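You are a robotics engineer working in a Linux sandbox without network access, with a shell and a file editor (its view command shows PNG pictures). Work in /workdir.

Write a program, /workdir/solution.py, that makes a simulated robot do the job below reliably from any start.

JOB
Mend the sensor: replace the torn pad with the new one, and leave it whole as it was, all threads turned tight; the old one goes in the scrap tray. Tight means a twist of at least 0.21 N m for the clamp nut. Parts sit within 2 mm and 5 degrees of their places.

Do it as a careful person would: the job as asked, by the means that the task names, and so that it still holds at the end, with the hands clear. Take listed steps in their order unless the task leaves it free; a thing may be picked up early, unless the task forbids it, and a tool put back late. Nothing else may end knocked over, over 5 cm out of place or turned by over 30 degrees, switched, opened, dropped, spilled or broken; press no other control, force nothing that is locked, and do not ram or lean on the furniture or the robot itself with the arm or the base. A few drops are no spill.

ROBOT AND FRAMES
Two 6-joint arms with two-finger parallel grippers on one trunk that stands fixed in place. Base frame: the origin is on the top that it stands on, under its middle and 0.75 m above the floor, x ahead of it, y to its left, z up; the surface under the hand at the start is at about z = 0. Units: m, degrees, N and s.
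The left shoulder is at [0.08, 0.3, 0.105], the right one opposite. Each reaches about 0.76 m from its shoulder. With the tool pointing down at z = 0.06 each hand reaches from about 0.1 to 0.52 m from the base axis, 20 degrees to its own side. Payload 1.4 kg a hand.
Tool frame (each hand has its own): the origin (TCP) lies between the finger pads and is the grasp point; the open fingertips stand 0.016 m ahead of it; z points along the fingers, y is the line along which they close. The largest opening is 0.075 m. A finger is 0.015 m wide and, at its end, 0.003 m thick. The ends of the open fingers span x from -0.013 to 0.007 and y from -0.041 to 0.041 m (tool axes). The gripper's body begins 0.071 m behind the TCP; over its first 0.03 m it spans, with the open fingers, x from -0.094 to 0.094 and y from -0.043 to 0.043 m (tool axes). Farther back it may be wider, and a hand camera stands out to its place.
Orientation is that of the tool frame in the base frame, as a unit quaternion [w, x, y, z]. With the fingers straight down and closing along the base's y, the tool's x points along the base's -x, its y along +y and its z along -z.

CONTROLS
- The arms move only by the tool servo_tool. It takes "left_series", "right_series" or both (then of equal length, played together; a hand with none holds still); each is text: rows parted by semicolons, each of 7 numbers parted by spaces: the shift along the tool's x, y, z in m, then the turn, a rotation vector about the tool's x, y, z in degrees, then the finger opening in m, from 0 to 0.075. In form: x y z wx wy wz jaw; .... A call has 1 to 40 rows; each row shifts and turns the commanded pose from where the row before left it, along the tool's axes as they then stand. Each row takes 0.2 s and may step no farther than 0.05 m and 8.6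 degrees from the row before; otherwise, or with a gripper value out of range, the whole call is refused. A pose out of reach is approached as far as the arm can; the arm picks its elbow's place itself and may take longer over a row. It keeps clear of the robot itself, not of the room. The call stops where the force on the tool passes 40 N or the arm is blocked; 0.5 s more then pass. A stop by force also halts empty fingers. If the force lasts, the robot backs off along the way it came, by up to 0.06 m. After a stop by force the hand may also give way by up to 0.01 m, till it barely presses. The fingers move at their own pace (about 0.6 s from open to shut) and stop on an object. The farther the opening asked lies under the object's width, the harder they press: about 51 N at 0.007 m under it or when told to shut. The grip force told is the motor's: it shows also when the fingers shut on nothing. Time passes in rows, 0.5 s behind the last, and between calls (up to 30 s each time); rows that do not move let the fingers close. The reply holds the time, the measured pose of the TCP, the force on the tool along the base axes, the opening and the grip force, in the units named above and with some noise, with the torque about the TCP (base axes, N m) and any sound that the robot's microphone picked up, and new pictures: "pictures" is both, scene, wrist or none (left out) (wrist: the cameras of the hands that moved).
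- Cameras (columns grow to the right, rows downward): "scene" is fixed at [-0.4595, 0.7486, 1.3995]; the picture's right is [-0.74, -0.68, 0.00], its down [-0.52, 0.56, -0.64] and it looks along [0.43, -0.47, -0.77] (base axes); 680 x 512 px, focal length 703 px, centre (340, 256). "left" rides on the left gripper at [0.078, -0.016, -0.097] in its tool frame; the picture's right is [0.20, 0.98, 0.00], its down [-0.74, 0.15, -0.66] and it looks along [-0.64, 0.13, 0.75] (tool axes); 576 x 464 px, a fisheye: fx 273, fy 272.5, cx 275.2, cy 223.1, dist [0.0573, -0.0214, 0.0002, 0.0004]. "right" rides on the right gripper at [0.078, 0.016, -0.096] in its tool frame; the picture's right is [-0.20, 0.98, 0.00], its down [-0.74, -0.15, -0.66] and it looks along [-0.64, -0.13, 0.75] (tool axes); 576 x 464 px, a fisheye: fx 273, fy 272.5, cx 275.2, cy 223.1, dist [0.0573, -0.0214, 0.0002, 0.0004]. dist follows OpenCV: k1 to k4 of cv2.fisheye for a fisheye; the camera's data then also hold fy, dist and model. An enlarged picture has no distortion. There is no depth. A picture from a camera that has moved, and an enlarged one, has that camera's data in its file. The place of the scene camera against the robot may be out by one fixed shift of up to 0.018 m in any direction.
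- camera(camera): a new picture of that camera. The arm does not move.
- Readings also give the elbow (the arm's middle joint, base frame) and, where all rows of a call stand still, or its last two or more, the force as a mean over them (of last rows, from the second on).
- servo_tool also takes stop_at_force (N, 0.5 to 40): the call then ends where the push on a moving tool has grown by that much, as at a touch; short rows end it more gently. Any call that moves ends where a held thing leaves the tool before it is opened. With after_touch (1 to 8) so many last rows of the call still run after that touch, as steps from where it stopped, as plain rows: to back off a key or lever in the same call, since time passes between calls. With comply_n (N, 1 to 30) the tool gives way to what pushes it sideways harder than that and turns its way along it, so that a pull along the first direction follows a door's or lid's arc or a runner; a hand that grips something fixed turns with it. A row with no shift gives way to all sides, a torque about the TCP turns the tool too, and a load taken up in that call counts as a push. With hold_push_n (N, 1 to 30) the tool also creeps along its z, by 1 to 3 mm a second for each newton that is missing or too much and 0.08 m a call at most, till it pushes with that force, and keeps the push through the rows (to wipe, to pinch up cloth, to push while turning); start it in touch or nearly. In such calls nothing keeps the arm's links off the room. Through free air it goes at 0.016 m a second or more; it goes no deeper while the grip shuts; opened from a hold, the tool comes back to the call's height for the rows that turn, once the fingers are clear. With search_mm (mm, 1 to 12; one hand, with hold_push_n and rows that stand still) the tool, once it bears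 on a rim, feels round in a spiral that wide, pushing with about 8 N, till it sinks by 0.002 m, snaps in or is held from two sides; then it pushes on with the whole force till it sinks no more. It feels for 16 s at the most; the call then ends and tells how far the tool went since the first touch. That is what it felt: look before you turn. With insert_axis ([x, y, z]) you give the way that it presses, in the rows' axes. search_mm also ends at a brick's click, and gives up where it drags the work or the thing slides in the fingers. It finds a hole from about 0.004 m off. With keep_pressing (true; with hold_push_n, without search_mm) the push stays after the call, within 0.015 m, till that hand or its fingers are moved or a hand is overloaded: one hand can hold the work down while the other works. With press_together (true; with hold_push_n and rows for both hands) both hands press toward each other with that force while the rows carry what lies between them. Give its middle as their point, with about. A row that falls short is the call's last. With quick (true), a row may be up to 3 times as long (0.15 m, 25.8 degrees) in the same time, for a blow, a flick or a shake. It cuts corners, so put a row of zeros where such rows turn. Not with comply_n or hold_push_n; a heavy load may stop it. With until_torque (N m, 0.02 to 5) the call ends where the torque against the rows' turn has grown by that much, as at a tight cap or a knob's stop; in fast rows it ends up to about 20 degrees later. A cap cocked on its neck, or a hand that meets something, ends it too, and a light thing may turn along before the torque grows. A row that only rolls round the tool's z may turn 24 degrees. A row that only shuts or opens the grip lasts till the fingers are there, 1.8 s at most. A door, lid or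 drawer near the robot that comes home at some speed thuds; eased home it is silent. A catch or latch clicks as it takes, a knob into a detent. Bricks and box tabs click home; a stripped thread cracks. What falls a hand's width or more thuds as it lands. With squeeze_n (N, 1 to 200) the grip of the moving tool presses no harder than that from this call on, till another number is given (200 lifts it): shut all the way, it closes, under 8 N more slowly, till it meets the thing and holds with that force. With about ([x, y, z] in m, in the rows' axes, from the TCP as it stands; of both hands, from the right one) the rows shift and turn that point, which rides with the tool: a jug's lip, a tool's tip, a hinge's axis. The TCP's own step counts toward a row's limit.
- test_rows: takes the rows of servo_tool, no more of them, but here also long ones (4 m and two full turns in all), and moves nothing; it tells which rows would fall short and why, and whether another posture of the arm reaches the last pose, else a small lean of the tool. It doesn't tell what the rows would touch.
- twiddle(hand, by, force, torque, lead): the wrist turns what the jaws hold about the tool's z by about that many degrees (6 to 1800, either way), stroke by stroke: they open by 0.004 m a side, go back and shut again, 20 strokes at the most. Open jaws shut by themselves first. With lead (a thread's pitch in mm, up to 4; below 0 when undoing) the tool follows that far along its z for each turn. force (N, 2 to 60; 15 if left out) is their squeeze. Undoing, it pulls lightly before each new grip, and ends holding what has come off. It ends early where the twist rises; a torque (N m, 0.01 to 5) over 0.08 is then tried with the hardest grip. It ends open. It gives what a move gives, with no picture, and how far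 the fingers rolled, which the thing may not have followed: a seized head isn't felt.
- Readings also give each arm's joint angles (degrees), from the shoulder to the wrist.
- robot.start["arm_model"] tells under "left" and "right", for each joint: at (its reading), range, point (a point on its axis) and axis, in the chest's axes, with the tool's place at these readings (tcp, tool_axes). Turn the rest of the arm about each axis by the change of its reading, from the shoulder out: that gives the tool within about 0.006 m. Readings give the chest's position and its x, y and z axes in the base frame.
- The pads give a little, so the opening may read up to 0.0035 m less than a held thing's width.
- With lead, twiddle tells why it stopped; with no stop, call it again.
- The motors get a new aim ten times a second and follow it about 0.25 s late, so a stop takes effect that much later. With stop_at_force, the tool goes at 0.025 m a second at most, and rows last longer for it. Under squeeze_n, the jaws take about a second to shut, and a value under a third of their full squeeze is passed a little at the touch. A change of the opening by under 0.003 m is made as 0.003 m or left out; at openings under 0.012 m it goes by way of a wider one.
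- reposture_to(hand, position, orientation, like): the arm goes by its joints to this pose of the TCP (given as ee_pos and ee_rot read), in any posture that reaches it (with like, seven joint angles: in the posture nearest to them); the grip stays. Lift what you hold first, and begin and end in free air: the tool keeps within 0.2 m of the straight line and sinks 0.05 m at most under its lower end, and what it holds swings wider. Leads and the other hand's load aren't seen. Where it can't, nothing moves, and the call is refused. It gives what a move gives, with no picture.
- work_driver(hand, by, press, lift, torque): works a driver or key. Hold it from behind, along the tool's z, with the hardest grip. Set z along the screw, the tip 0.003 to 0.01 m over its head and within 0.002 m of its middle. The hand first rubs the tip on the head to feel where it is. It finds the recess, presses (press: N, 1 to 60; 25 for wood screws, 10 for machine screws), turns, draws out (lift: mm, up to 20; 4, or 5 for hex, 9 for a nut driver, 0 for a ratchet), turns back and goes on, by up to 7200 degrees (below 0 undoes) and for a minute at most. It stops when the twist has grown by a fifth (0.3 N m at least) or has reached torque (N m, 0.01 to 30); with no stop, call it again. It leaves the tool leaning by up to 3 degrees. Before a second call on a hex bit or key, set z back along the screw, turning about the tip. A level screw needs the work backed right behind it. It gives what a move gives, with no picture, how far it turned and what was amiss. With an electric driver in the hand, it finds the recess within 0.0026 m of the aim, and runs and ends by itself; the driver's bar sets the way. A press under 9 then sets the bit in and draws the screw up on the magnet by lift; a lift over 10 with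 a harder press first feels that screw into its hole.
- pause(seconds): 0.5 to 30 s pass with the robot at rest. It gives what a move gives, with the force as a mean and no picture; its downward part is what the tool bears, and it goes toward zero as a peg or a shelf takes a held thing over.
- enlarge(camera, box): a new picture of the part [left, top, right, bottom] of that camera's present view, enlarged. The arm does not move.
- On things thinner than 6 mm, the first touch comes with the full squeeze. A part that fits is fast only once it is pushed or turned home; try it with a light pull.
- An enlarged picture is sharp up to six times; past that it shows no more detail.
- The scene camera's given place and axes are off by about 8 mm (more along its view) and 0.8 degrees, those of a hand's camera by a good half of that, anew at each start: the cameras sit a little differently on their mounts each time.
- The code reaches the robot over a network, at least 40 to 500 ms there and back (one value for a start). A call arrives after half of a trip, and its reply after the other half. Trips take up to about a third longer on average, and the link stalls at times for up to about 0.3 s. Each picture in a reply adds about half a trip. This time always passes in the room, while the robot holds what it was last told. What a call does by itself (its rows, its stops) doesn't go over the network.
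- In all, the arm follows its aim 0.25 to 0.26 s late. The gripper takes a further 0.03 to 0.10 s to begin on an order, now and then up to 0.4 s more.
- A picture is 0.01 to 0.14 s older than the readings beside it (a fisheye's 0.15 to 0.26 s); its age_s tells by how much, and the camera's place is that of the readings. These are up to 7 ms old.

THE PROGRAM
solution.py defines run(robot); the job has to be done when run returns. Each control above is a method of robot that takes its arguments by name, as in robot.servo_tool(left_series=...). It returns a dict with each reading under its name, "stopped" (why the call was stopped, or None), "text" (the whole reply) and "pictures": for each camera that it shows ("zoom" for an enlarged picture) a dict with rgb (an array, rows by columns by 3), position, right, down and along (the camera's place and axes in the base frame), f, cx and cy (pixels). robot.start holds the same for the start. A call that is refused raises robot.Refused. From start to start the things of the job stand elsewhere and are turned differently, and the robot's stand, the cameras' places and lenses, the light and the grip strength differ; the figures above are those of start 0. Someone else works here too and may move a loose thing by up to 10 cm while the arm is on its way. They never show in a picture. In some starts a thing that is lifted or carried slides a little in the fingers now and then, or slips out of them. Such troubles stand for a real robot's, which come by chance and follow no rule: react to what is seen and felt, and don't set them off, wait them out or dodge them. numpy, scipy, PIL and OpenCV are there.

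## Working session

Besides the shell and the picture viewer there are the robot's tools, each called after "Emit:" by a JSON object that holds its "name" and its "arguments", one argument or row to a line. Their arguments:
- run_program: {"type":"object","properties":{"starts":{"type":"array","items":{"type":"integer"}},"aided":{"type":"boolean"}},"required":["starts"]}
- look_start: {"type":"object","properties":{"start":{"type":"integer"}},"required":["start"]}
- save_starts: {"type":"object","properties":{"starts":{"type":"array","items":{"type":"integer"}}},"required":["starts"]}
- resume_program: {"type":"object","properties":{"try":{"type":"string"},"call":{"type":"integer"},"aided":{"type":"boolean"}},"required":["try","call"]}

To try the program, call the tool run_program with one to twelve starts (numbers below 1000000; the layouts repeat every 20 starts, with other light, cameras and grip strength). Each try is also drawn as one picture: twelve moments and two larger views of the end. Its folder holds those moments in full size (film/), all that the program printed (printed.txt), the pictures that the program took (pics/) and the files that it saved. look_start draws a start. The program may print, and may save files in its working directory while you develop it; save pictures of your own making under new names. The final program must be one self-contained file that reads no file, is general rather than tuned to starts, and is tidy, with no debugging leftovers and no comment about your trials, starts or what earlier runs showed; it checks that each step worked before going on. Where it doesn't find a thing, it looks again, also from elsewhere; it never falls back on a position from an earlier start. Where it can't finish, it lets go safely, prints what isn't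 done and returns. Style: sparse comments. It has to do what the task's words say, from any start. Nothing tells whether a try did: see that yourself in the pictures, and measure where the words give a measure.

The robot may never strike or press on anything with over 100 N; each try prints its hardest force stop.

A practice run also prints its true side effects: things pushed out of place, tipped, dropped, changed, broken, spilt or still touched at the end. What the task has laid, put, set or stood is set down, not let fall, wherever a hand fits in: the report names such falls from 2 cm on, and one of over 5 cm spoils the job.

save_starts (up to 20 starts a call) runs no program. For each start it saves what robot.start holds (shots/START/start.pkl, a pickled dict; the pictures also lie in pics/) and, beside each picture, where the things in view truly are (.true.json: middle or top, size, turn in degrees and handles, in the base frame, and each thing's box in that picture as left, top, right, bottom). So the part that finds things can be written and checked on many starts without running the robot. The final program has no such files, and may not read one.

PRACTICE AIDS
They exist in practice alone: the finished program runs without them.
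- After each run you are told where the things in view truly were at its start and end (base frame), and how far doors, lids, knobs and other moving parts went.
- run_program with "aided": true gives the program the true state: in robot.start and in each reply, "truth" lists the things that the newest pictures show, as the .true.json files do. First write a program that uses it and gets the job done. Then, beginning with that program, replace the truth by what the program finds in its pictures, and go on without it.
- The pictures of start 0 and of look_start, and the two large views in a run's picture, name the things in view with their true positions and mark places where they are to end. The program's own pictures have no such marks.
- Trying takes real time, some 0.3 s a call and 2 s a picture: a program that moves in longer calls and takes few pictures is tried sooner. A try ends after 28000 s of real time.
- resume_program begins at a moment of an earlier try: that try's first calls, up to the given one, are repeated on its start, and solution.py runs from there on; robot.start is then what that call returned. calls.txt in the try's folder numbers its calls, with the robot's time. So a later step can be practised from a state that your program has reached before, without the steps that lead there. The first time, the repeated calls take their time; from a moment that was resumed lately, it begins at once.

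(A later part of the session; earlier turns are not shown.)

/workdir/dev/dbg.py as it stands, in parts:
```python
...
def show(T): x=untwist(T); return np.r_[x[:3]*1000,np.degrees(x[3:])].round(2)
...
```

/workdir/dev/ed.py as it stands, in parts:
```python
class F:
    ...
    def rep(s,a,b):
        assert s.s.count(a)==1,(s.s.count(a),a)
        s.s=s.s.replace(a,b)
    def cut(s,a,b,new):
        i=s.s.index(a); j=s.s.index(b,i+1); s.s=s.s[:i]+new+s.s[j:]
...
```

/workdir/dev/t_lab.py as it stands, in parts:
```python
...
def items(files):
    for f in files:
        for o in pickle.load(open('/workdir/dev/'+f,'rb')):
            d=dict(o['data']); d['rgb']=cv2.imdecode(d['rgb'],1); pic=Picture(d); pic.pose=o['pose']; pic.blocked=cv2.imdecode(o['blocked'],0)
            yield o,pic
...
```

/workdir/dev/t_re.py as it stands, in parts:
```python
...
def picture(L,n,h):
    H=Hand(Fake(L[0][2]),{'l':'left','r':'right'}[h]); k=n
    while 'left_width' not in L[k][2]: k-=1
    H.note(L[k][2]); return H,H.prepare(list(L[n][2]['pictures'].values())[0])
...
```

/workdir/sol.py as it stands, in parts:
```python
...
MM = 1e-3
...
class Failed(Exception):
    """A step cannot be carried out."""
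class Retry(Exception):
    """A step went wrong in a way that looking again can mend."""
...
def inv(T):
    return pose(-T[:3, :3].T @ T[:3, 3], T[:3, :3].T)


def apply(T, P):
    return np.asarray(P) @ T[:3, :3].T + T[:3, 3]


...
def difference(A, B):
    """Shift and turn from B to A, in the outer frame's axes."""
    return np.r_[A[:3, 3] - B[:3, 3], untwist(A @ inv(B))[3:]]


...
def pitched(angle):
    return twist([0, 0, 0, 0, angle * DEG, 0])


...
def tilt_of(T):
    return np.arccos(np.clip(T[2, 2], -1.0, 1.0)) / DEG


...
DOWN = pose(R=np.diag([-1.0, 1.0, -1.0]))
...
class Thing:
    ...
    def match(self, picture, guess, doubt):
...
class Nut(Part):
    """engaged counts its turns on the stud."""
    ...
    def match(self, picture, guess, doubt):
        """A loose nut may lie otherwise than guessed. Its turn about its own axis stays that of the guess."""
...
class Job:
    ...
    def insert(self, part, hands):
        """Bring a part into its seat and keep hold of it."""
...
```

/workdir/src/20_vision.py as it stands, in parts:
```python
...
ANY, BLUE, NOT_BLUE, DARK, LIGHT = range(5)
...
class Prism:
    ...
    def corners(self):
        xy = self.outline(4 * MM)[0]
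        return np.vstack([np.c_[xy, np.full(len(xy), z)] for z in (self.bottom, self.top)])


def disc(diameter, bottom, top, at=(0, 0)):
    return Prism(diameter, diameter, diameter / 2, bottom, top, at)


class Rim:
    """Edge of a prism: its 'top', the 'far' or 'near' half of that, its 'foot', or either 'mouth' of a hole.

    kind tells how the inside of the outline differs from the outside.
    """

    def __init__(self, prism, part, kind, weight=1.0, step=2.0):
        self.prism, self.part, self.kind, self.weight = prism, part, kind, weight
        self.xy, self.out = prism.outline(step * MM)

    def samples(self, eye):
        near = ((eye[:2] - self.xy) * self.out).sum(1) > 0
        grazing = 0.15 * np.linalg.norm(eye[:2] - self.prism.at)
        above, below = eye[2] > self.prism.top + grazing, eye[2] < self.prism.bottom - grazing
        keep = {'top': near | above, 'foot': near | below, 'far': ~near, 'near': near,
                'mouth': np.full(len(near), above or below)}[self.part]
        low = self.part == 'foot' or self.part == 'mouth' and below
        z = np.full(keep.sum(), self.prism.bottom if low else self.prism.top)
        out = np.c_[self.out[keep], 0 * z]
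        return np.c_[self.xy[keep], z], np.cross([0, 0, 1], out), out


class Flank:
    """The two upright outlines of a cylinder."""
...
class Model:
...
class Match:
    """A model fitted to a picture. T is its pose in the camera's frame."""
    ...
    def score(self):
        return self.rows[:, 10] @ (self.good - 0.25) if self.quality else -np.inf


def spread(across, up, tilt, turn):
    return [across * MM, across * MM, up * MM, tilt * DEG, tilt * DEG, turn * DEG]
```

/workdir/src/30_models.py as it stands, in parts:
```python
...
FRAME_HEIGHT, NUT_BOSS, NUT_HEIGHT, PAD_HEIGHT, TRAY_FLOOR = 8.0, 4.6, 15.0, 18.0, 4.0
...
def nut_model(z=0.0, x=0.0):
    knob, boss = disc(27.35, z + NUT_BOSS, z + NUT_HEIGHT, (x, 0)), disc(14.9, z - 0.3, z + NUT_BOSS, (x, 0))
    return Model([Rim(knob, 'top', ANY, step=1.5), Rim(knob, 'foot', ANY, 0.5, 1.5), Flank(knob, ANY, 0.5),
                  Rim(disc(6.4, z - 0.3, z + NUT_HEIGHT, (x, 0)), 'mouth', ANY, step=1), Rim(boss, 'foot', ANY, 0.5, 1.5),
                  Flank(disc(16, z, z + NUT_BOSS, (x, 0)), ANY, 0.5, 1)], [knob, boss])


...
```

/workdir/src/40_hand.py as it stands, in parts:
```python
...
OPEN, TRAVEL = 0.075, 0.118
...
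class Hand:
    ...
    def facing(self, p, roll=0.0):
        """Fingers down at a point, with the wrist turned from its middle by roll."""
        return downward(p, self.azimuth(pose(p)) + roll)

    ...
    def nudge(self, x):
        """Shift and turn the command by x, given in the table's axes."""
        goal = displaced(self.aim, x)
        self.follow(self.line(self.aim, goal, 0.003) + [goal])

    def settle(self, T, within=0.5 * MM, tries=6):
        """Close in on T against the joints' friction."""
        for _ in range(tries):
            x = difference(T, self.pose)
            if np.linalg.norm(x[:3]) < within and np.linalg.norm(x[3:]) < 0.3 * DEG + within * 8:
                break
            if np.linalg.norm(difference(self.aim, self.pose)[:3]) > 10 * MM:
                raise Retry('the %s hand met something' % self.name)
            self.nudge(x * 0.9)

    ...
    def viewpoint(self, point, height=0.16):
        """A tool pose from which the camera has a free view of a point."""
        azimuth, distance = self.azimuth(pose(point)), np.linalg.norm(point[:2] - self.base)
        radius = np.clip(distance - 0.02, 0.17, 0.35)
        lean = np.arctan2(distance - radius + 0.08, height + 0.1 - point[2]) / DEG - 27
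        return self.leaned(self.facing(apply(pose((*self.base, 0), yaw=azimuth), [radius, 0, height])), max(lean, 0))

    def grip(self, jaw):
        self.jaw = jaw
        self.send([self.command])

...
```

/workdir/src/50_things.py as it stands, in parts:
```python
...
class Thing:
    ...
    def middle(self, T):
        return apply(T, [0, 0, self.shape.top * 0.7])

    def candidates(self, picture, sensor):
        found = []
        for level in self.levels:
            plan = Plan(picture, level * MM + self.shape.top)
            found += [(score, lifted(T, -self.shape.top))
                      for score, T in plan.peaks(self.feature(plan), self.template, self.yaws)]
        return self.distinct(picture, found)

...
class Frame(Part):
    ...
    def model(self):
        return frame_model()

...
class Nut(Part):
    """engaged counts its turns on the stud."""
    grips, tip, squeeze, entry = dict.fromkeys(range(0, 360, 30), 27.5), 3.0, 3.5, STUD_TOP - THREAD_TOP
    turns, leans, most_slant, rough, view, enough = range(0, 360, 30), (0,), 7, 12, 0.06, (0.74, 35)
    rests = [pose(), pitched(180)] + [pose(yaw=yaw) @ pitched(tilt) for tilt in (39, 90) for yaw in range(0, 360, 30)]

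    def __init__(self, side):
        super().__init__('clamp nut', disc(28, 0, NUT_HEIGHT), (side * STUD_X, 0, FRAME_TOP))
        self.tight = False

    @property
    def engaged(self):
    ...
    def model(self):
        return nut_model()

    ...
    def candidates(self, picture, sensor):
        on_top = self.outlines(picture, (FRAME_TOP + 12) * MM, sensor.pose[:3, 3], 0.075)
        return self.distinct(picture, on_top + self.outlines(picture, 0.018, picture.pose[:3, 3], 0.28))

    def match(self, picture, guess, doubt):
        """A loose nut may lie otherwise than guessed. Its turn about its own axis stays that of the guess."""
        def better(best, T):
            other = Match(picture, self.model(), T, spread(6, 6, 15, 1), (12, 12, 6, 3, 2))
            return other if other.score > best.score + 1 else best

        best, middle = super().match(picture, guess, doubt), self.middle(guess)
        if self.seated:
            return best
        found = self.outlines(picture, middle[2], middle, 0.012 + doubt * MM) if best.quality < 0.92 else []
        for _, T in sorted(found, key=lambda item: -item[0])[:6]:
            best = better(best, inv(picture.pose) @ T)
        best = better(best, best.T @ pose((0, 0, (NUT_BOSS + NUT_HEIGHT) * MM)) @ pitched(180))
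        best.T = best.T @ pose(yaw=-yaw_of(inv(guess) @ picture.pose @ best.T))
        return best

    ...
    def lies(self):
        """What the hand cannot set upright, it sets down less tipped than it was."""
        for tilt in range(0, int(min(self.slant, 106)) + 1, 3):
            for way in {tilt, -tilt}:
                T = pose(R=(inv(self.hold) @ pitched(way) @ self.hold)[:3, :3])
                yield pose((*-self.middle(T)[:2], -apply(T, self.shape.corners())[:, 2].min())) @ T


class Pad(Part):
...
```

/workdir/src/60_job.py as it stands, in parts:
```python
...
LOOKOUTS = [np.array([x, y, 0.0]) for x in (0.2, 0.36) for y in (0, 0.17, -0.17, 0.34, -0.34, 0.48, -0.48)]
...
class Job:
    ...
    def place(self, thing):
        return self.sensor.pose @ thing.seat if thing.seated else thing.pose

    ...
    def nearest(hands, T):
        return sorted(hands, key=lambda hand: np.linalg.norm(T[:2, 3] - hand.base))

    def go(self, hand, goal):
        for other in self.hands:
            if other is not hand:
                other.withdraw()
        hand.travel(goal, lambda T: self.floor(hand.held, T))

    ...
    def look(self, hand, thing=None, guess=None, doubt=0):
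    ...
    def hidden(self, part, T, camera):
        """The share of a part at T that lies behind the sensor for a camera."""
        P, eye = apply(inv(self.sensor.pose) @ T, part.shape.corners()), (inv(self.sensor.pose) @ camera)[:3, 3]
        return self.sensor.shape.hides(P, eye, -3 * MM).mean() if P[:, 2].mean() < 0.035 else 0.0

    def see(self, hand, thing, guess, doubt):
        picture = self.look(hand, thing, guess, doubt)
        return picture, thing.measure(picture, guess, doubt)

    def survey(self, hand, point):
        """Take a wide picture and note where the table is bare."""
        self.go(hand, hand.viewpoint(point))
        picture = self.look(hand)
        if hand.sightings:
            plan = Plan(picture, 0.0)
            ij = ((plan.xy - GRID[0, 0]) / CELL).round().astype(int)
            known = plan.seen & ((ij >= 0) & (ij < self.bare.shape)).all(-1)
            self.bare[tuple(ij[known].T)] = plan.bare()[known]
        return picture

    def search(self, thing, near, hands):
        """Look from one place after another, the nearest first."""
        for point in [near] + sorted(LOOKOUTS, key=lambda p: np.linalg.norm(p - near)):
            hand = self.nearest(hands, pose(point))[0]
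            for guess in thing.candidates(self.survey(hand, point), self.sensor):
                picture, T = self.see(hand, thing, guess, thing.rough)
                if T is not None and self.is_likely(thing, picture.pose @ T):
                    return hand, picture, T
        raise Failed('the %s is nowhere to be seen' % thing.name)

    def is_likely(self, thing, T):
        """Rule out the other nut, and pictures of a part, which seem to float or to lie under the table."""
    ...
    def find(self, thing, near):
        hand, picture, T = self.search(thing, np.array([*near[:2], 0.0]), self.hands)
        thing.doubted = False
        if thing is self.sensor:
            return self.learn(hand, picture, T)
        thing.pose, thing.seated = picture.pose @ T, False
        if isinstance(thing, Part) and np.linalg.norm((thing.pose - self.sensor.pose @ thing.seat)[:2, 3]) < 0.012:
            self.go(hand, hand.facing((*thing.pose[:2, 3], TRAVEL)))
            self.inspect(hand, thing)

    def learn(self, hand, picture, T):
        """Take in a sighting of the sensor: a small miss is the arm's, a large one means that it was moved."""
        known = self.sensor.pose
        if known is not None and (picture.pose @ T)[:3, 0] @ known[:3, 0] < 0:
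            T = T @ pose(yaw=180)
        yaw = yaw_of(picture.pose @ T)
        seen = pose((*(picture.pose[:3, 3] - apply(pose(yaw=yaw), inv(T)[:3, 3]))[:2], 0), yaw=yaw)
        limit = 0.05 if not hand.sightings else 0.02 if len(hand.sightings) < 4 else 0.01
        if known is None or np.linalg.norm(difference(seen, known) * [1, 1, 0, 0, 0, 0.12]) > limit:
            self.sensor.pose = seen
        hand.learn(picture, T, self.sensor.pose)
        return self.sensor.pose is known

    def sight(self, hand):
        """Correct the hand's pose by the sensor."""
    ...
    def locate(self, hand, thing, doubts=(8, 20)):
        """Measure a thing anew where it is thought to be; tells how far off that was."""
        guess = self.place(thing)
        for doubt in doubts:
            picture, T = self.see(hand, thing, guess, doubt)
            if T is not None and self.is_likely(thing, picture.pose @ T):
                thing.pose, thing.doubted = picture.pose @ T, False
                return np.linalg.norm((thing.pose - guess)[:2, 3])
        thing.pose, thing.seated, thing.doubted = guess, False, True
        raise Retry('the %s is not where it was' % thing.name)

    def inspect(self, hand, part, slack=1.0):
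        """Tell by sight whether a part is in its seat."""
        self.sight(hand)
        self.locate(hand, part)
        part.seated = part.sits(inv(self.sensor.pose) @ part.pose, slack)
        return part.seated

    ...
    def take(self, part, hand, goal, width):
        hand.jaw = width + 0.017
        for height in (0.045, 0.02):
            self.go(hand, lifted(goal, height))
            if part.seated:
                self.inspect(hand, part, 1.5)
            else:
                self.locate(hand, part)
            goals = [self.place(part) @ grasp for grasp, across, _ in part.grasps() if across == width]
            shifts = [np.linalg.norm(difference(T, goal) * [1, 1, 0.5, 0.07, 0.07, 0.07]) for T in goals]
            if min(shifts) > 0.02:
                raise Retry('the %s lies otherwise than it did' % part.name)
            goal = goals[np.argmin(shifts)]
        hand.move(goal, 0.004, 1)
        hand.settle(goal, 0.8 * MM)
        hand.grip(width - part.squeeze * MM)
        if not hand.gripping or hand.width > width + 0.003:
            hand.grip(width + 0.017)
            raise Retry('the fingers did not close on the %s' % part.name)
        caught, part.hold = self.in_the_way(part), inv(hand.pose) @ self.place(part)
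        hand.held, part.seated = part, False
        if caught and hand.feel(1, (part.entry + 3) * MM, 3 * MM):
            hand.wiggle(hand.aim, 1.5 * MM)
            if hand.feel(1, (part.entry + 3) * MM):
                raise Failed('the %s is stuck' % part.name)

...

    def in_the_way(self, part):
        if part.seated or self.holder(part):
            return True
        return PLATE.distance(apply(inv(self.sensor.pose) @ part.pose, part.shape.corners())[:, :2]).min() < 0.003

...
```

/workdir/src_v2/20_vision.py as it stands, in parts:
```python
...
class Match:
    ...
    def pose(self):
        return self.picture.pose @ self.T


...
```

```bash
cd /workdir; cat dev/t_lab.py dev/t_lab2.py dev/drops.py dev/full.py dev/stub.sh dev/build.sh; ls runs | tail -30
```

```text
"""runs Nut.measure on the labelled set"""
import sys,pickle,time; sys.path[:0]=['/workdir/dev','/workdir']
from dbg import *; import sol
def items(files):
    for f in files:
        for o in pickle.load(open('/workdir/dev/'+f,'rb')):
            d=dict(o['data']); d['rgb']=cv2.imdecode(d['rgb'],1); pic=Picture(d); pic.pose=o['pose']; pic.blocked=cv2.imdecode(o['blocked'],0)
            yield o,pic
def label(o,pic,T):
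    nut=Nut(1); m=nut.middle(T)-pic.pose[:3,3]; best=(9,None)
    for c,t in o['truth']:
        v=c-pic.pose[:3,3]; e=np.linalg.norm(np.cross(unit(m),v))
        if e<best[0]: best=(e,t,np.linalg.norm(m)-np.linalg.norm(v))
    return best
if __name__=='__main__':
    R=[]; ims=[]; seen=set()
    for o,pic in items(sys.argv[2:]):
        key=(o['run'],*(o['guess'][:3,3]*100).round(),*(pic.pose[:3,3]*50).round(),o['doubt'])
        if key in seen: continue
        seen.add(key)
        nut=Nut(1); nut.seated=o['seated']; m=nut.match(pic,o['guess'],o['doubt'])
        if not m.quality: continue
        T=pic.pose@m.T; L=label(o,pic,T)
        share=[m.good[m.rows[:,11]==k].mean() if (m.rows[:,11]==k).any() else np.nan for k in range(len(m.model.edges))]
        R.append(dict(run=o['run'],n=o['n'],doubt=o['doubt'],held=o['held'],q=m.quality,count=m.count,tilt=tilt_of(T),err=L[0],true=L[1],depth=L[2] if len(L)>2 else 0,share=np.array(share),im=cv2.imencode('.jpg',draw(m))[1],uv=pic.project(apply(m.T,[0,0,.01])),k=pic.f[0]/np.linalg.norm(m.T[:3,3])))
    pickle.dump(R,open('/workdir/dev/'+sys.argv[1],'wb'))
import sys,pickle; sys.path[:0]=['/workdir/dev','/workdir']
from dbg import *
R=sum((pickle.load(open('/workdir/dev/'+f,'rb')) for f in('rA.pkl','rB.pkl')),[])
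def cls(r):
    if r['err']>.010 or abs(r['depth'])>.025: return 'false'
    return 'ok%d'%(30*round(r['true']/30)) if abs(r['tilt']-r['true'])<20 else 'wrong%d'%(30*round(r['true']/30))
G={}
for r in R: G.setdefault(cls(r),[]).append(r)
for k,v in sorted(G.items()):
    print(k,len(v),'q',np.percentile([r['q'] for r in v],[0,10,50,90,100]),'depth',np.percentile([r['depth']*1e3 for r in v],[10,50,90]))
bad=[r for k,v in G.items() for r in v if (k.startswith('ok') and r['q']<float(sys.argv[1])) or (not k.startswith('ok') and r['q']>float(sys.argv[2]))]
ims=[]
for r in bad[:40]:
    print(cls(r),r['run'],r['n'],r['doubt'],'q %.2f n %d tilt %.0f'%(r['q'],r['count'],r['tilt']),r['share'])
    im=cv2.getRectSubPix(cv2.imdecode(r['im'],1),(int(r['k']*.06),)*2,tuple(map(float,r['uv']))); im=cv2.resize(im,(240,240)); cv2.putText(im,'%s %s %d %.2f'%(cls(r),r['run'][9:],r['n'],r['q']),(3,14),0,.5,(255,255,0)); ims.append(im)
if ims: sheet(ims,cols=8)
"""Dev only: lets go of a nut on purpose, in many ways, and has the program recover it."""
import sol, full, numpy as np
from full import log, name, trace
from sol import *
trace(Job,'stand_up'); trace(Job,'hover',False,lambda s,a,r:'tool '+name(a[0].aim@DOWN))
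def truth(robot,job,hand):
    r=robot.camera(camera='scene')
    log('TRUTH',[(t['centre'],t['tilt']) for t in r.get('truth',[]) if t['name']=='clamp nut'])
def until(job,done,step):
    for k in range(16):
        try:
            job.recover()
            if done(): return
            step()
        except Retry as e: print('Looking again:',e)
    raise Failed('too many')
def run(robot):
    full.R[0]=robot; job=Job(robot)
    rng=np.random.default_rng(int(abs(robot.start['pictures']['scene']['rgb'].astype(float).sum()))%100000)
    until(job,lambda:job.new.pose is not None,job.prepare)
    nut=job.nuts[rng.integers(2)]
    until(job,lambda:not job.in_the_way(nut),lambda:job.remove(nut))
    for k in range(5):
        kind=['sensor','table'][k%2]; lean=rng.choice([0,0,15]) if kind=='sensor' else rng.choice([-36,36])
        log('=== DROP',k,kind,lean)
        def take():
            if kind=='table':
                for hand in job.nearest(job.hands,nut.pose):
                    Ts=[pose(nut.middle(nut.pose),yaw=y)@pitched(lean)@DOWN@pose((0,0,(4-TIP)*MM)) for y in range(0,360,20)]
                    e=[job.ease_of_taking(hand,T,nut,.0275) for T in Ts]
                    if max(e)>5:
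                        T=Ts[int(np.argmax(e))]; g=inv(nut.pose)@T; nut.grasps=lambda:[(g,.0275,1)]
                        try: return job.take(nut,hand,T,.0275)
                        finally: del nut.grasps
            job.lift(nut)
        until(job,lambda:job.holder(nut),take)
        hand=job.holder(nut)
        for _ in range(300):
            if kind=='sensor': p=apply(job.sensor.pose,[np.sign(nut.seat[0,3])*rng.uniform(0.02,.085),rng.uniform(-.06,.06),.084+.015])
            else: p=np.r_[job.free_spot([hand],nut)+rng.uniform(-.02,.02,2),.042+.015]
            T=pose(p,yaw=rng.uniform(0,360))@pitched(-lean)@DOWN@pose((0,0,(4-TIP)*MM))
            if job.ease(hand,T)>3: break
        try:
            job.go(hand,T); hand.grip(.05)
        except Retry as e: print('dropped:',e)
        robot.pause(seconds=3); t0=robot.clock
        truth(robot,job,hand)
        try:
            until(job,lambda:not nut.tipped and not job.in_the_way(nut),lambda:job.stand_up(nut))
        except Failed as e:
            print('FAILED:',e); truth(robot,job,hand); break
        log('=== RECOVERED in %.0f s'%(robot.clock-t0),name(nut.pose)); truth(robot,job,hand)
    job.leave(); log('END')
"""Dev only: runs sol.Job with tracing."""
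import sol, functools, time, cv2, numpy as np
from dbg import *
R=[None]; D=[0]; LAST=[]; N=[0]
def name(a):
    if isinstance(a,(sol.Thing,sol.Hand)): return a.name+(('+' if a.seat[0,3]>0 else '-') if isinstance(a,sol.Nut) else '')
    if isinstance(a,np.ndarray) and a.shape==(4,4): return '[%.1f %.1f %.1f y%.1f t%.1f]'%(*a[:3,3]*1000,yaw_of(a),tilt_of(a))
    if isinstance(a,np.ndarray): return str(a.round(3))
    if isinstance(a,(list,tuple)): return '('+','.join(name(x) for x in a[:3])+')' if len(a)<4 else '(..)'
    if isinstance(a,(float,np.floating)): return '%.4g'%a
    if isinstance(a,sol.Picture): return 'pic'
    return str(a)
def log(*a): print('%4d %6.1f'%(R[0].n,R[0].clock),' '*D[0]+' '.join(str(x) for x in a))
def st(h): return 'at %s lag %s w %.1f F %s M %s'%(name(h.pose@DOWN),sx(difference(h.aim,h.pose)).round(1),h.width*1000,h.force,h.torque)
def trace(cls,n,before=True,after=None):
    f=getattr(cls,n)
    @functools.wraps(f)
    def g(self,*a,**k):
        if before: log(n,*[name(x) for x in a])
        D[0]+=1
        try: r=f(self,*a,**k)
        finally: D[0]-=1
        if after: log(n,*([] if before else [name(x) for x in a]),'->',name(r) if r is not None else '',after(self,a,r))
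        return r
    setattr(cls,n,g)
for n in 'find take park set_down insert undo do_up start_thread wake remove scrap fit fasten leave release find_room check'.split():
    if hasattr(sol.Job,n): trace(sol.Job,n)
for n in 'plan inspect comes_off hand_for'.split(): trace(sol.Job,n,False,lambda s,a,r:'')
trace(sol.Job,'stroke',False,lambda s,a,r:'eng %.2f '%a[1].engaged+st(a[0]))
for n in 'feel settle wiggle close_in'.split(): trace(sol.Hand,n,False,lambda s,a,r:st(s))
trace(sol.Hand,'find_fingers',False,lambda s,a,r:show(inv(s.given_mount)@s.mount))
_grip=sol.Hand.grip
def grip(s,jaw):
    _grip(s,jaw)
    if s.gripping: log('grip %.1f'%(jaw*1000),st(s))
sol.Hand.grip=grip
_init=sol.Match.__init__
def init(s,*a,**k): _init(s,*a,**k); LAST.append(s)
sol.Match.__init__=init
_see=sol.Job.see
def see(s,hand,thing,guess,doubt):
    LAST.clear(); t=time.process_time(); pic,T=_see(s,hand,thing,guess,doubt)
    m=max(LAST,key=lambda m:m.count) if LAST else None
    mid=pose((0,0,thing.shape.top))
    log('see',hand.name[0],name(thing),doubt,'q %.2f n %d'%(m.quality,m.count) if m else '','NONE' if T is None else 'innov %s'%show(inv(guess@mid)@pic.pose@T@mid).round(1),'' if T is None else name(pic.pose@T),'cpu %.1f'%(time.process_time()-t))
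    im=draw(m) if m else pic.rgb.astype(np.uint8).copy()
    if not m and T is not None:
        for u in pic.project(apply(T,thing.shape.corners()[:len(thing.shape.corners())//2])): cv2.circle(im,tuple(u.round().astype(int).tolist()),2,(0,255,0),-1)
    cv2.imwrite('s%04d.jpg'%R[0].n,im[...,::-1],[cv2.IMWRITE_JPEG_QUALITY,85])
    return pic,T
sol.Job.see=see
def run(robot):
    R[0]=robot; sol.run(robot); log('END')
#!/bin/bash
# stub.sh MODULE [RUN CALL]
A=""; [ -n "$2" ] && A=",'$2',$3"
cat > /workdir/solution.py <<F
import sys
sys.path[:0]=['/workdir/dev','/workdir']
import harness, $1
def run(robot): harness.go(robot,$1.run$A)
F
#!/bin/bash
cat /workdir/src/[0-9]*.py > /workdir/sol.py
014_start1
014_start10
014_start4
014_start8
015_start4
016_start4
017_start11
017_start12
017_start21
017_start24
017_start28
017_start6
018_start0
018_start13
018_start14
018_start15
018_start16
018_start17
018_start19
018_start2
018_start3
018_start5
018_start7
018_start9
019_start1
019_start10
019_start18
019_start4
019_start6
019_start8
```

```bash
cd /workdir; cat > /tmp/e1.py <<'E'
import sys; sys.path.insert(0,'/workdir/dev'); from ed import F
with F('30_models.py') as f:
    f.rep("""    return Model([Rim(knob, 'top', ANY, step=1.5), Rim(knob, 'foot', ANY, 0.5, 1.5), Flank(knob, ANY, 0.5),
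                  Rim(disc(6.4, z - 0.3, z + NUT_HEIGHT, (x, 0)), 'mouth', ANY, step=1), Rim(boss, 'foot', ANY, 0.5, 1.5),
                  Flank(disc(16, z, z + NUT_BOSS, (x, 0)), ANY, 0.5, 1)], [knob, boss])
""","""    edges = [Rim(disc(6.4, z - 0.3, z + NUT_HEIGHT, (x, 0)), 'face', ANY, step=1), Rim(boss, 'foot', ANY, 0.5, 1.5)]
    edges += [Rim(knob, part, ANY, 0.5, 1.5) for part in ('top', 'foot', 'face')]
    edges += [Flank(knob, ANY, 0.5), Flank(disc(16, z, z + NUT_BOSS, (x, 0)), ANY, 0.5, 1)]
    return Model(edges, [knob, boss])
""")
with F('20_vision.py') as f:
    f.rep("its 'foot', or either 'mouth' of a hole.","its 'foot', or the 'face' that is in view.")
    f.rep("'mouth': np.full","'face': np.full")
    f.rep("self.part == 'mouth' and below","self.part == 'face' and below")
with F('50_things.py') as f:
    f.rep("""        def better(best, T):
            other = Match(picture, self.model(), T, spread(6, 6, 15, 1), (12, 12, 6, 3, 2))
""","""        def better(best, T, prior=spread(6, 6, 15, 1), reaches=(12, 12, 6, 3, 2)):
            other = Match(picture, self.model(), T, prior, reaches)
""")
    f.rep("""        best = better(best, best.T @ pose((0, 0, (NUT_BOSS + NUT_HEIGHT) * MM)) @ pitched(180))
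""","""        for turn in self.rests[:2]:
            level = pose(self.middle(picture.pose @ best.T)) @ turn @ pose(-self.middle(pose()))
            best = better(best, inv(picture.pose) @ level, spread(3, 3, 3, 1), (6, 3, 2))
""")
E
python /tmp/e1.py; dev/build.sh; (python dev/t_lab.py rA.pkl nA.pkl & python dev/t_lab.py rB.pkl nB.pkl; wait); python dev/t_lab2.py .72 .6
```

```text
false 116 q [0.14 0.28 0.44 0.63 1.  ] depth [-140.    -30.37   64.48]
ok0 110 q [0.84 0.9  0.95 1.   1.  ] depth [-5.13 -3.38 -1.25]
ok180 68 q [0.7  0.71 0.84 0.94 1.  ] depth [-3.59 -0.25  2.85]
ok30 1 q [0.98 0.98 0.98 0.98 0.98] depth [-7.1 -7.1 -7.1]
ok90 8 q [0.89 0.91 0.94 0.97 0.97] depth [-1.68 -0.16  2.24]
wrong0 2 q [0.57 0.6  0.7  0.8  0.83] depth [ 0.2   6.04 11.89]
wrong180 3 q [0.46 0.47 0.5  0.6  0.63] depth [-3.29 -2.94 -1.83]
false 019_start1 150 8 q 1.00 n 143 tilt 1 [ 1. nan  1.  1.  1. nan nan]
false 019_start6 229 12 q 0.86 n 169 tilt 178 [1.   0.75 0.75 0.87 0.87 0.75 1.  ]
false 019_start6 252 12 q 0.73 n 145 tilt 179 [1.   0.79 0.63 0.61 0.61 0.83 1.  ]
false 019_start6 359 12 q 0.74 n 148 tilt 180 [0.95 0.93 0.48 0.7  0.7  0.83 0.25]
false 019_start6 370 12 q 0.78 n 158 tilt 179 [1.   0.68 0.81 0.71 0.71 0.92 0.75]
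false 019_start6 456 12 q 0.62 n 110 tilt 41 [0.8  0.42 0.64 0.41 0.64 0.5   nan]
false 019_start6 464 12 q 0.63 n 111 tilt 93 [0.7  0.29 0.66 0.59 0.66 0.42  nan]
false 019_start6 517 12 q 0.64 n 113 tilt 45 [0.9  0.14 0.66 0.52 0.66 0.42  nan]
false 019_start6 518 12 q 0.65 n 121 tilt 48 [0.65 0.   0.8  0.52 0.8  0.33 0.  ]
false 019_start8 231 12 q 0.62 n 37 tilt 91 [ nan  nan 0.   1.   1.   0.17  nan]
false 019_start8 233 12 q 0.61 n 113 tilt 90 [0.55 0.15 0.73 0.44 0.73 0.5   nan]
false 019_start8 330 12 q 0.82 n 135 tilt 38 [1.    nan 0.91 0.04 0.91 1.    nan]
false 019_start4 201 12 q 1.00 n 18 tilt 0 [nan nan  1. nan  1. nan nan]
false 019_start4 267 12 q 0.86 n 12 tilt 39 [ nan  nan 0.86  nan 0.86  nan  nan]
false 019_start4 311 12 q 1.00 n 16 tilt 39 [nan nan  1. nan  1. nan nan]
ok180 019_start6 204 8 q 0.71 n 126 tilt 179 [0.9  0.82 0.62 0.62 0.62 0.67 0.62]
ok180 019_start6 210 12 q 0.71 n 142 tilt 179 [1.   0.61 0.63 0.64 0.64 0.67 1.  ]
ok180 019_start6 221 12 q 0.70 n 139 tilt 179 [1.   0.71 0.67 0.57 0.57 0.75 1.  ]
ok180 019_start6 236 20 q 0.71 n 127 tilt 179 [0.9  0.86 0.7  0.6  0.6  0.58 0.62]
ok180 019_start6 329 20 q 0.70 n 126 tilt 178 [0.85 0.89 0.52 0.62 0.62 0.58 0.88]
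ok180 019_start6 334 12 q 0.72 n 143 tilt 179 [1.   0.54 0.63 0.66 0.66 0.75 1.  ]
ok180 019_start6 346 20 q 0.71 n 125 tilt 179 [0.95 0.82 0.65 0.59 0.59 0.58 0.88]
ok180 019_start6 398 20 q 0.70 n 124 tilt 178 [1.   0.89 0.74 0.51 0.51 0.58 0.75]
ok180 019_start10 218 20 q 0.71 n 130 tilt 179 [0.7  0.89 0.65 0.62 0.62 0.83 1.  ]
wrong180 019_start6 267 20 q 0.63 n 103 tilt 9 [0.8   nan 0.66 0.31 0.66 0.42  nan]
wrong0 019_start18 170 8 q 0.83 n 172 tilt 179 [0.65 0.5  1.   1.   1.   0.42 0.5 ]
```

View /workdir/dev/z.png

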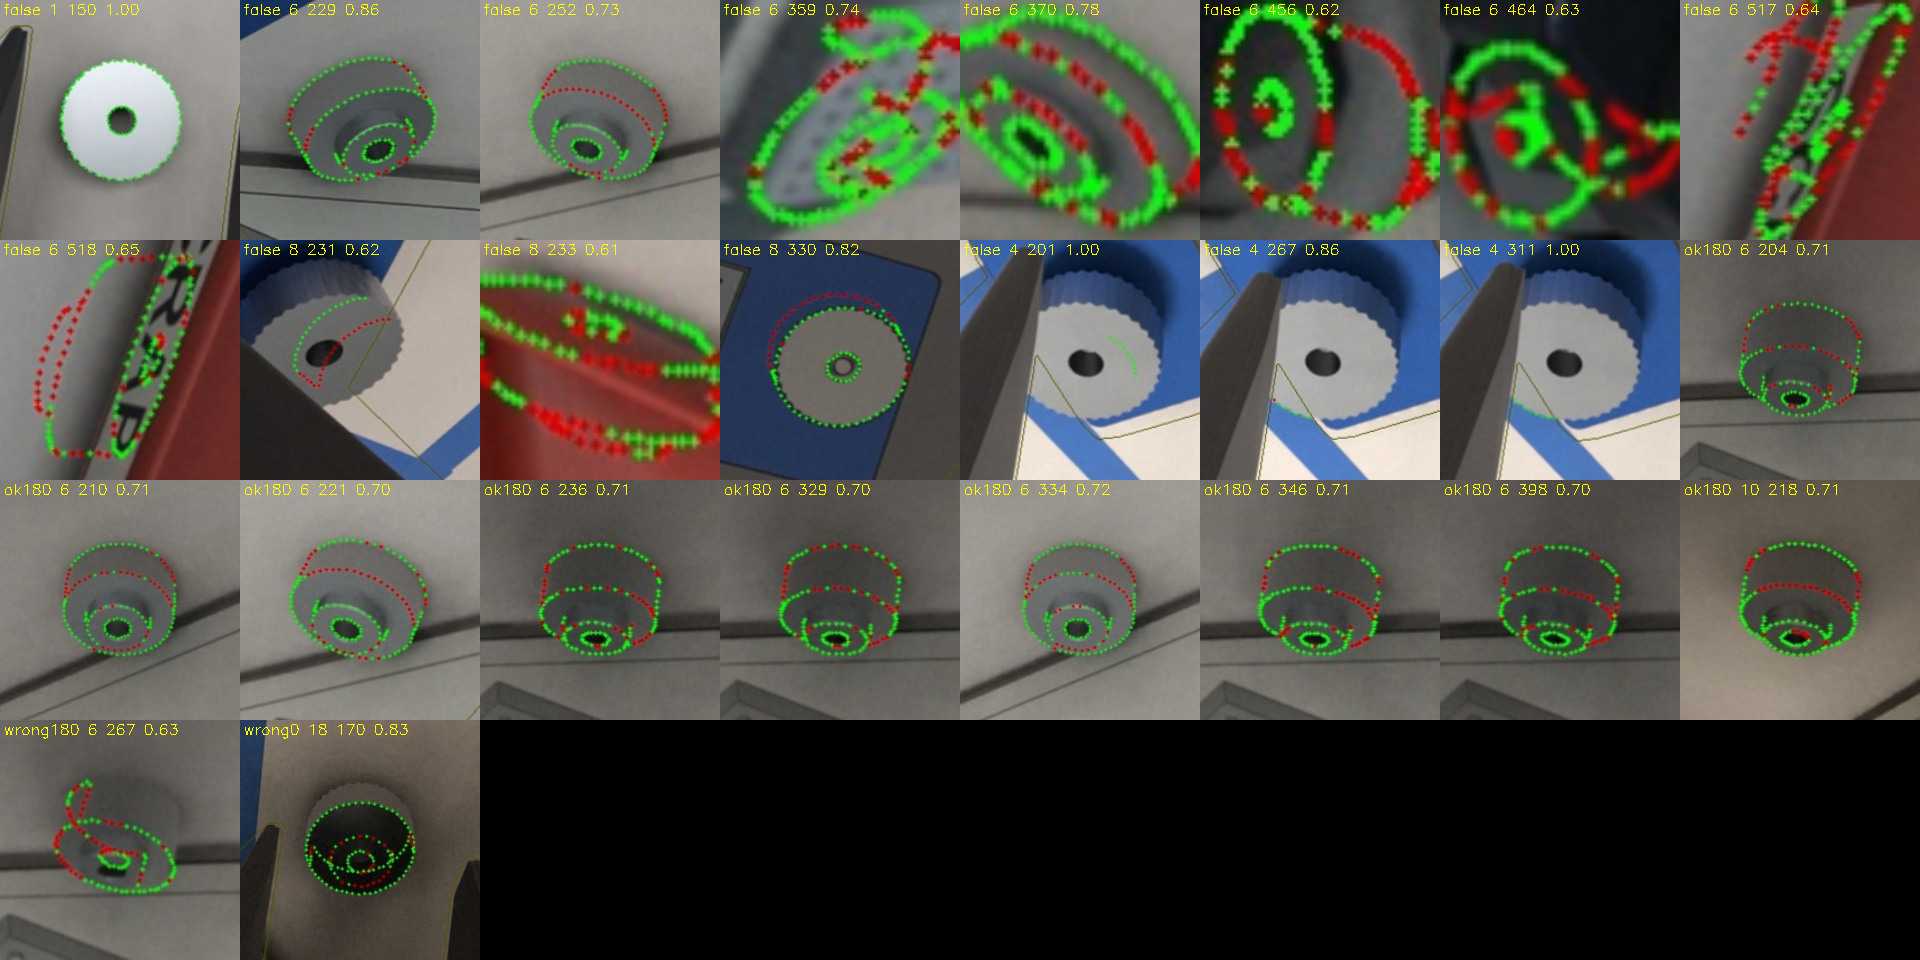

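```bash
cd /workdir; cat > dev/t_one.py <<'E'
import sys,pickle,time; sys.path[:0]=['/workdir/dev','/workdir']
from dbg import *; import sol, t_lab
L=[]
_i=sol.Match.__init__
def init(s,*a,**k): _i(s,*a,**k); L.append(s)
sol.Match.__init__=init
for o,pic in t_lab.items(['nA.pkl','nB.pkl']):
    if (o['run'],o['n']) in [('019_start18',170),('019_start6',267)]:
        L.clear(); nut=Nut(1); nut.seated=o['seated']; m=nut.match(pic,o['guess'],o['doubt'])
        print(o['run'],o['n'],show(o['guess']))
        for m in L:
            share=[m.good[m.rows[:,11]==k].mean() if (m.rows[:,11]==k).any() else np.nan for k in range(len(m.model.edges))]
            print('  q %.2f score %.1f tilt %.0f'%(m.quality,m.score,tilt_of(pic.pose@m.T)),nut.middle(pic.pose@m.T)*1e3,np.array(share))
E
python dev/t_one.py
```

```text
019_start6 267 [ 429.53   13.9    16.46    0.   -178.04    2.63]
  q 0.34 score 9.2 tilt 178 [432.85  14.84   4.81] [0.35 0.36 0.08 0.41 0.41 0.42 0.25]
  q 0.47 score 22.4 tilt 178 [421.45  25.95  11.35] [0.75 0.5  0.67 0.27 0.27 0.67 0.25]
  q 0.46 score 21.1 tilt 177 [445.34  24.24   2.76] [0.55 0.29 0.11 0.57 0.57 0.5  0.5 ]
  q 0.37 score 12.1 tilt 175 [438.7    3.51   6.52] [0.35 0.18 0.04 0.57 0.57 0.25 0.25]
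  q 0.29 score 4.2 tilt 177 [421.1    0.11   8.16] [0.4  0.21 0.15 0.27 0.27 0.5  0.38]
  q 0.44 score 19.1 tilt 177 [446.14  24.15   2.4 ] [0.55 0.25 0.22 0.5  0.5  0.5  0.5 ]
  q 0.45 score 19.0 tilt 38 [427.22  25.72   6.96] [0.35  nan 0.5  0.25 0.5  0.75  nan]
  q 0.41 score 15.5 tilt 37 [425.1   27.07   8.13] [0.3   nan 0.46 0.33 0.46 0.5   nan]
  q 0.63 score 35.8 tilt 9 [430.81  26.1    7.47] [0.8   nan 0.66 0.31 0.66 0.42  nan]
  q 0.37 score 13.8 tilt 88 [430.72  25.29   6.09] [0.1  0.18 0.46 0.45 0.45 0.92 0.25]
  q 0.41 score 15.4 tilt 36 [425.53  27.4    7.81] [0.25  nan 0.48 0.28 0.48 0.58  nan]
  q 0.41 score 14.9 tilt 38 [425.1   26.09   8.14] [0.3   nan 0.45 0.28 0.45 0.67  nan]
  q 0.46 score 20.4 tilt 1 [430.66  25.43   7.27] [0.75 0.67 0.36 0.31 0.36 0.75  nan]
  q 0.39 score 14.4 tilt 179 [430.33  25.75   6.92] [0.75 0.5  0.19 0.24 0.24 0.67 0.12]
019_start18 170 [237.01 176.94  -0.75   0.01   0.66   0.  ]
  q 0.91 score 62.5 tilt 1 [237.13 176.44   9.42] [0.8   nan 1.   0.96 1.   0.42  nan]
  q 0.91 score 62.5 tilt 1 [237.12 176.43   9.44] [0.8   nan 1.   0.96 1.   0.42  nan]
  q 0.91 score 62.5 tilt 1 [237.12 176.43   9.43] [0.8   nan 1.   0.96 1.   0.42  nan]
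  q 0.46 score 19.1 tilt 42 [240.44 177.72   9.52] [0.7   nan 0.36 0.53 0.36 0.5   nan]
  q 0.46 score 19.6 tilt 41 [240.79 176.65   8.87] [0.7   nan 0.34 0.37 0.34 1.    nan]
  q 0.41 score 14.6 tilt 38 [240.88 177.83   8.82] [0.6   nan 0.3  0.58 0.3  0.5   nan]
  q 0.40 score 13.5 tilt 36 [241.36 176.77   8.32] [0.7   nan 0.27 0.55 0.27 0.33  nan]
  q 0.88 score 59.0 tilt 2 [237.46 176.71   8.86] [0.9   nan 0.95 0.71 0.95 0.5   nan]
  q 0.91 score 62.5 tilt 1 [237.17 176.44   9.36] [0.8   nan 1.   0.96 1.   0.42  nan]
  q 0.83 score 64.5 tilt 179 [237.14 176.42   7.95] [0.65 0.5  1.   1.   1.   0.42 0.5 ]
```

```bash
cd /workdir; cat > /tmp/e2.py <<'E'
import sys; sys.path.insert(0,'/workdir/dev'); from ed import F
with F('20_vision.py') as f:
    f.rep("""        return self.rows[:, 10] @ (self.good - 0.25) if self.quality else -np.inf
""","""        \"\"\"The quality, discounted where few edges are in view.\"\"\"
        return self.quality * self.rows[:, 10].sum() / (self.rows[:, 10].sum() + 20)
""")
with F('50_things.py') as f:
    f.rep("other.score > best.score + 1","other.score > best.score + 0.01")
    f.rep("0.06, (0.74, 35)","0.06, (0.67, 50)")
    f.rep("""                T = pose(R=(inv(self.hold) @ pitched(way) @ self.hold)[:3, :3])
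                yield pose((*-self.middle(T)[:2], -apply(T, self.shape.corners())[:, 2].min())) @ T
""","""                T = pose(R=(inv(self.hold) @ pitched(way) @ self.hold)[:3, :3])
                if tilt_of(T @ inv(self.hold) @ DOWN) < 41:
                    yield pose((*-self.middle(T)[:2], -apply(T, self.shape.corners())[:, 2].min())) @ T
""")
    f.rep("int(min(self.slant, 106)) + 1","int(min(self.slant, 108)) + 1")
with F('40_hand.py') as f:
    f.rep('''        """Close in on T against the joints' friction."""
        for _ in range(tries):
            x = difference(T, self.pose)
''','''        """Close in on T against the joints' friction, but not against something under the fingers."""
        for _ in range(tries):
            x = difference(T, self.pose)
            if x[2] < -MM and self.force[2] > np.median(self.drag[-1]) + 9:
                self.nudge([0, 0, min(-x[2], 0.008), 0, 0, 0])
                break
''')
with F('60_job.py') as f:
    f.rep('''    def survey(self, hand, point):''','''    def spot(self, hand, thing, guess, doubt):
        """The picture and the thing's pose in it, if it shows the thing at a likely place."""
        picture, T = self.see(hand, thing, guess, doubt)
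        return (picture, T) if T is not None and self.is_likely(thing, picture.pose @ T) else None

    def survey(self, hand, point):''')
    f.cut('''        """Look from one place after another, the nearest first."""''','''        raise Failed('the %s is nowhere''','''        """Look from one place after another, the nearest first. A nut must pass a second, closer look."""
        for point in [near] + sorted(LOOKOUTS, key=lambda p: np.linalg.norm(p - near)):
            hand = self.nearest(hands, pose(point))[0]
            for guess in thing.candidates(self.survey(hand, point), self.sensor):
                seen = self.spot(hand, thing, guess, thing.rough)
                if seen and thing in self.nuts:
                    guess = seen[0].pose @ seen[1]
                    self.go(hand, hand.viewpoint(thing.middle(guess), TRAVEL))
                    seen = self.spot(hand, thing, guess, thing.rough)
                if seen:
                    return hand, *seen
''')
    f.cut('''        if isinstance(thing, Part) and np.linalg.norm((thing.pose - self''','''    def learn(self''','''        if isinstance(thing, Part) and self.in_the_way(thing, 0.03):
            if np.linalg.norm((thing.pose - self.sensor.pose @ thing.seat)[:2, 3]) < 0.012:
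                self.go(hand, hand.facing((*thing.pose[:2, 3], TRAVEL)))
            self.inspect(hand, thing)

''')
    f.rep('''            picture, T = self.see(hand, thing, guess, doubt)
            if T is not None and self.is_likely(thing, picture.pose @ T):
                thing.pose, thing.doubted = picture.pose @ T, False
''','''            seen = self.spot(hand, thing, guess, doubt)
            if seen:
                thing.pose, thing.doubted = seen[0].pose @ seen[1], False
''')
    f.rep('''                self.inspect(hand, part, 1.5)
            else:
                self.locate(hand, part)
            goals''','''                self.inspect(hand, part, 1.5)
            elif self.hidden(part, part.pose, hand.pose @ hand.mount) > 0.25:
                self.sight(hand)
            else:
                self.locate(hand, part)
            goals''')
    f.rep("def in_the_way(self, part):","def in_the_way(self, part, margin=0.003):")
    f.rep("[:, :2]).min() < 0.003","[:, :2]).min() < margin")
    f.rep("""            hand.grip(width + 0.017)
            raise Retry('the fingers did not close on the %s' % part.name)""","""            hand.grip(width + 0.017)
            part.pose, part.doubted = self.place(part), True
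            raise Retry('the fingers did not close on the %s' % part.name)""")
E
python /tmp/e2.py; dev/build.sh; cat dev/ed.py; python -V; (python dev/t_lab.py rA.pkl nA.pkl & python dev/t_lab.py rB.pkl nB.pkl; wait); python dev/t_lab2.py .70 .6; dev/stub.sh drops
```

```text
class F:
    def __init__(s,p): s.p='/workdir/src/'+p; s.s=open(s.p).read()
    def rep(s,a,b):
        assert s.s.count(a)==1,(s.s.count(a),a)
        s.s=s.s.replace(a,b)
    def cut(s,a,b,new):
        i=s.s.index(a); j=s.s.index(b,i+1); s.s=s.s[:i]+new+s.s[j:]
    def __enter__(s): return s
    def __exit__(s,e,*a):
        if e is None: open(s.p,'w').write(s.s)
Python 3.13.15
false 116 q [0.1  0.28 0.45 0.62 1.  ] depth [-140.    -30.37   67.87]
ok0 111 q [0.84 0.9  0.95 1.   1.  ] depth [-5.12 -3.35 -1.25]
ok180 68 q [0.7  0.71 0.84 0.94 1.  ] depth [-3.59 -0.25  2.85]
ok30 1 q [0.98 0.98 0.98 0.98 0.98] depth [-7.1 -7.1 -7.1]
ok90 8 q [0.89 0.91 0.94 0.97 0.97] depth [-1.68 -0.16  2.24]
wrong0 1 q [0.57 0.57 0.57 0.57 0.57] depth [13.35 13.35 13.35]
wrong180 3 q [0.46 0.47 0.5  0.6  0.63] depth [-3.29 -2.94 -1.83]
false 019_start1 150 8 q 1.00 n 138 tilt 1 [ 1. nan  1.  1.  1. nan nan]
false 019_start6 229 12 q 0.86 n 169 tilt 178 [1.   0.75 0.75 0.87 0.87 0.75 1.  ]
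false 019_start6 252 12 q 0.73 n 145 tilt 179 [1.   0.79 0.63 0.61 0.61 0.83 1.  ]
false 019_start6 359 12 q 0.74 n 148 tilt 180 [0.95 0.93 0.48 0.7  0.7  0.83 0.25]
false 019_start6 370 12 q 0.78 n 158 tilt 179 [1.   0.68 0.81 0.71 0.71 0.92 0.75]
false 019_start6 456 12 q 0.62 n 110 tilt 41 [0.8  0.42 0.64 0.41 0.64 0.5   nan]
false 019_start6 464 12 q 0.63 n 111 tilt 93 [0.7  0.29 0.66 0.59 0.66 0.42  nan]
false 019_start6 517 12 q 0.64 n 113 tilt 45 [0.9  0.14 0.66 0.52 0.66 0.42  nan]
false 019_start6 518 12 q 0.65 n 121 tilt 48 [0.65 0.   0.8  0.52 0.8  0.33 0.  ]
false 019_start8 231 12 q 0.62 n 37 tilt 91 [ nan  nan 0.   1.   1.   0.17  nan]
false 019_start8 233 12 q 0.61 n 113 tilt 90 [0.55 0.15 0.73 0.44 0.73 0.5   nan]
false 019_start8 330 12 q 0.82 n 135 tilt 38 [1.    nan 0.91 0.04 0.91 1.    nan]
false 019_start4 267 12 q 1.00 n 14 tilt 0 [nan nan  1. nan  1. nan nan]
false 019_start4 311 12 q 1.00 n 16 tilt 39 [nan nan  1. nan  1. nan nan]
ok180 019_start6 329 20 q 0.70 n 126 tilt 178 [0.85 0.89 0.52 0.62 0.62 0.58 0.88]
wrong180 019_start6 267 20 q 0.63 n 103 tilt 9 [0.8   nan 0.66 0.31 0.66 0.42  nan]
```

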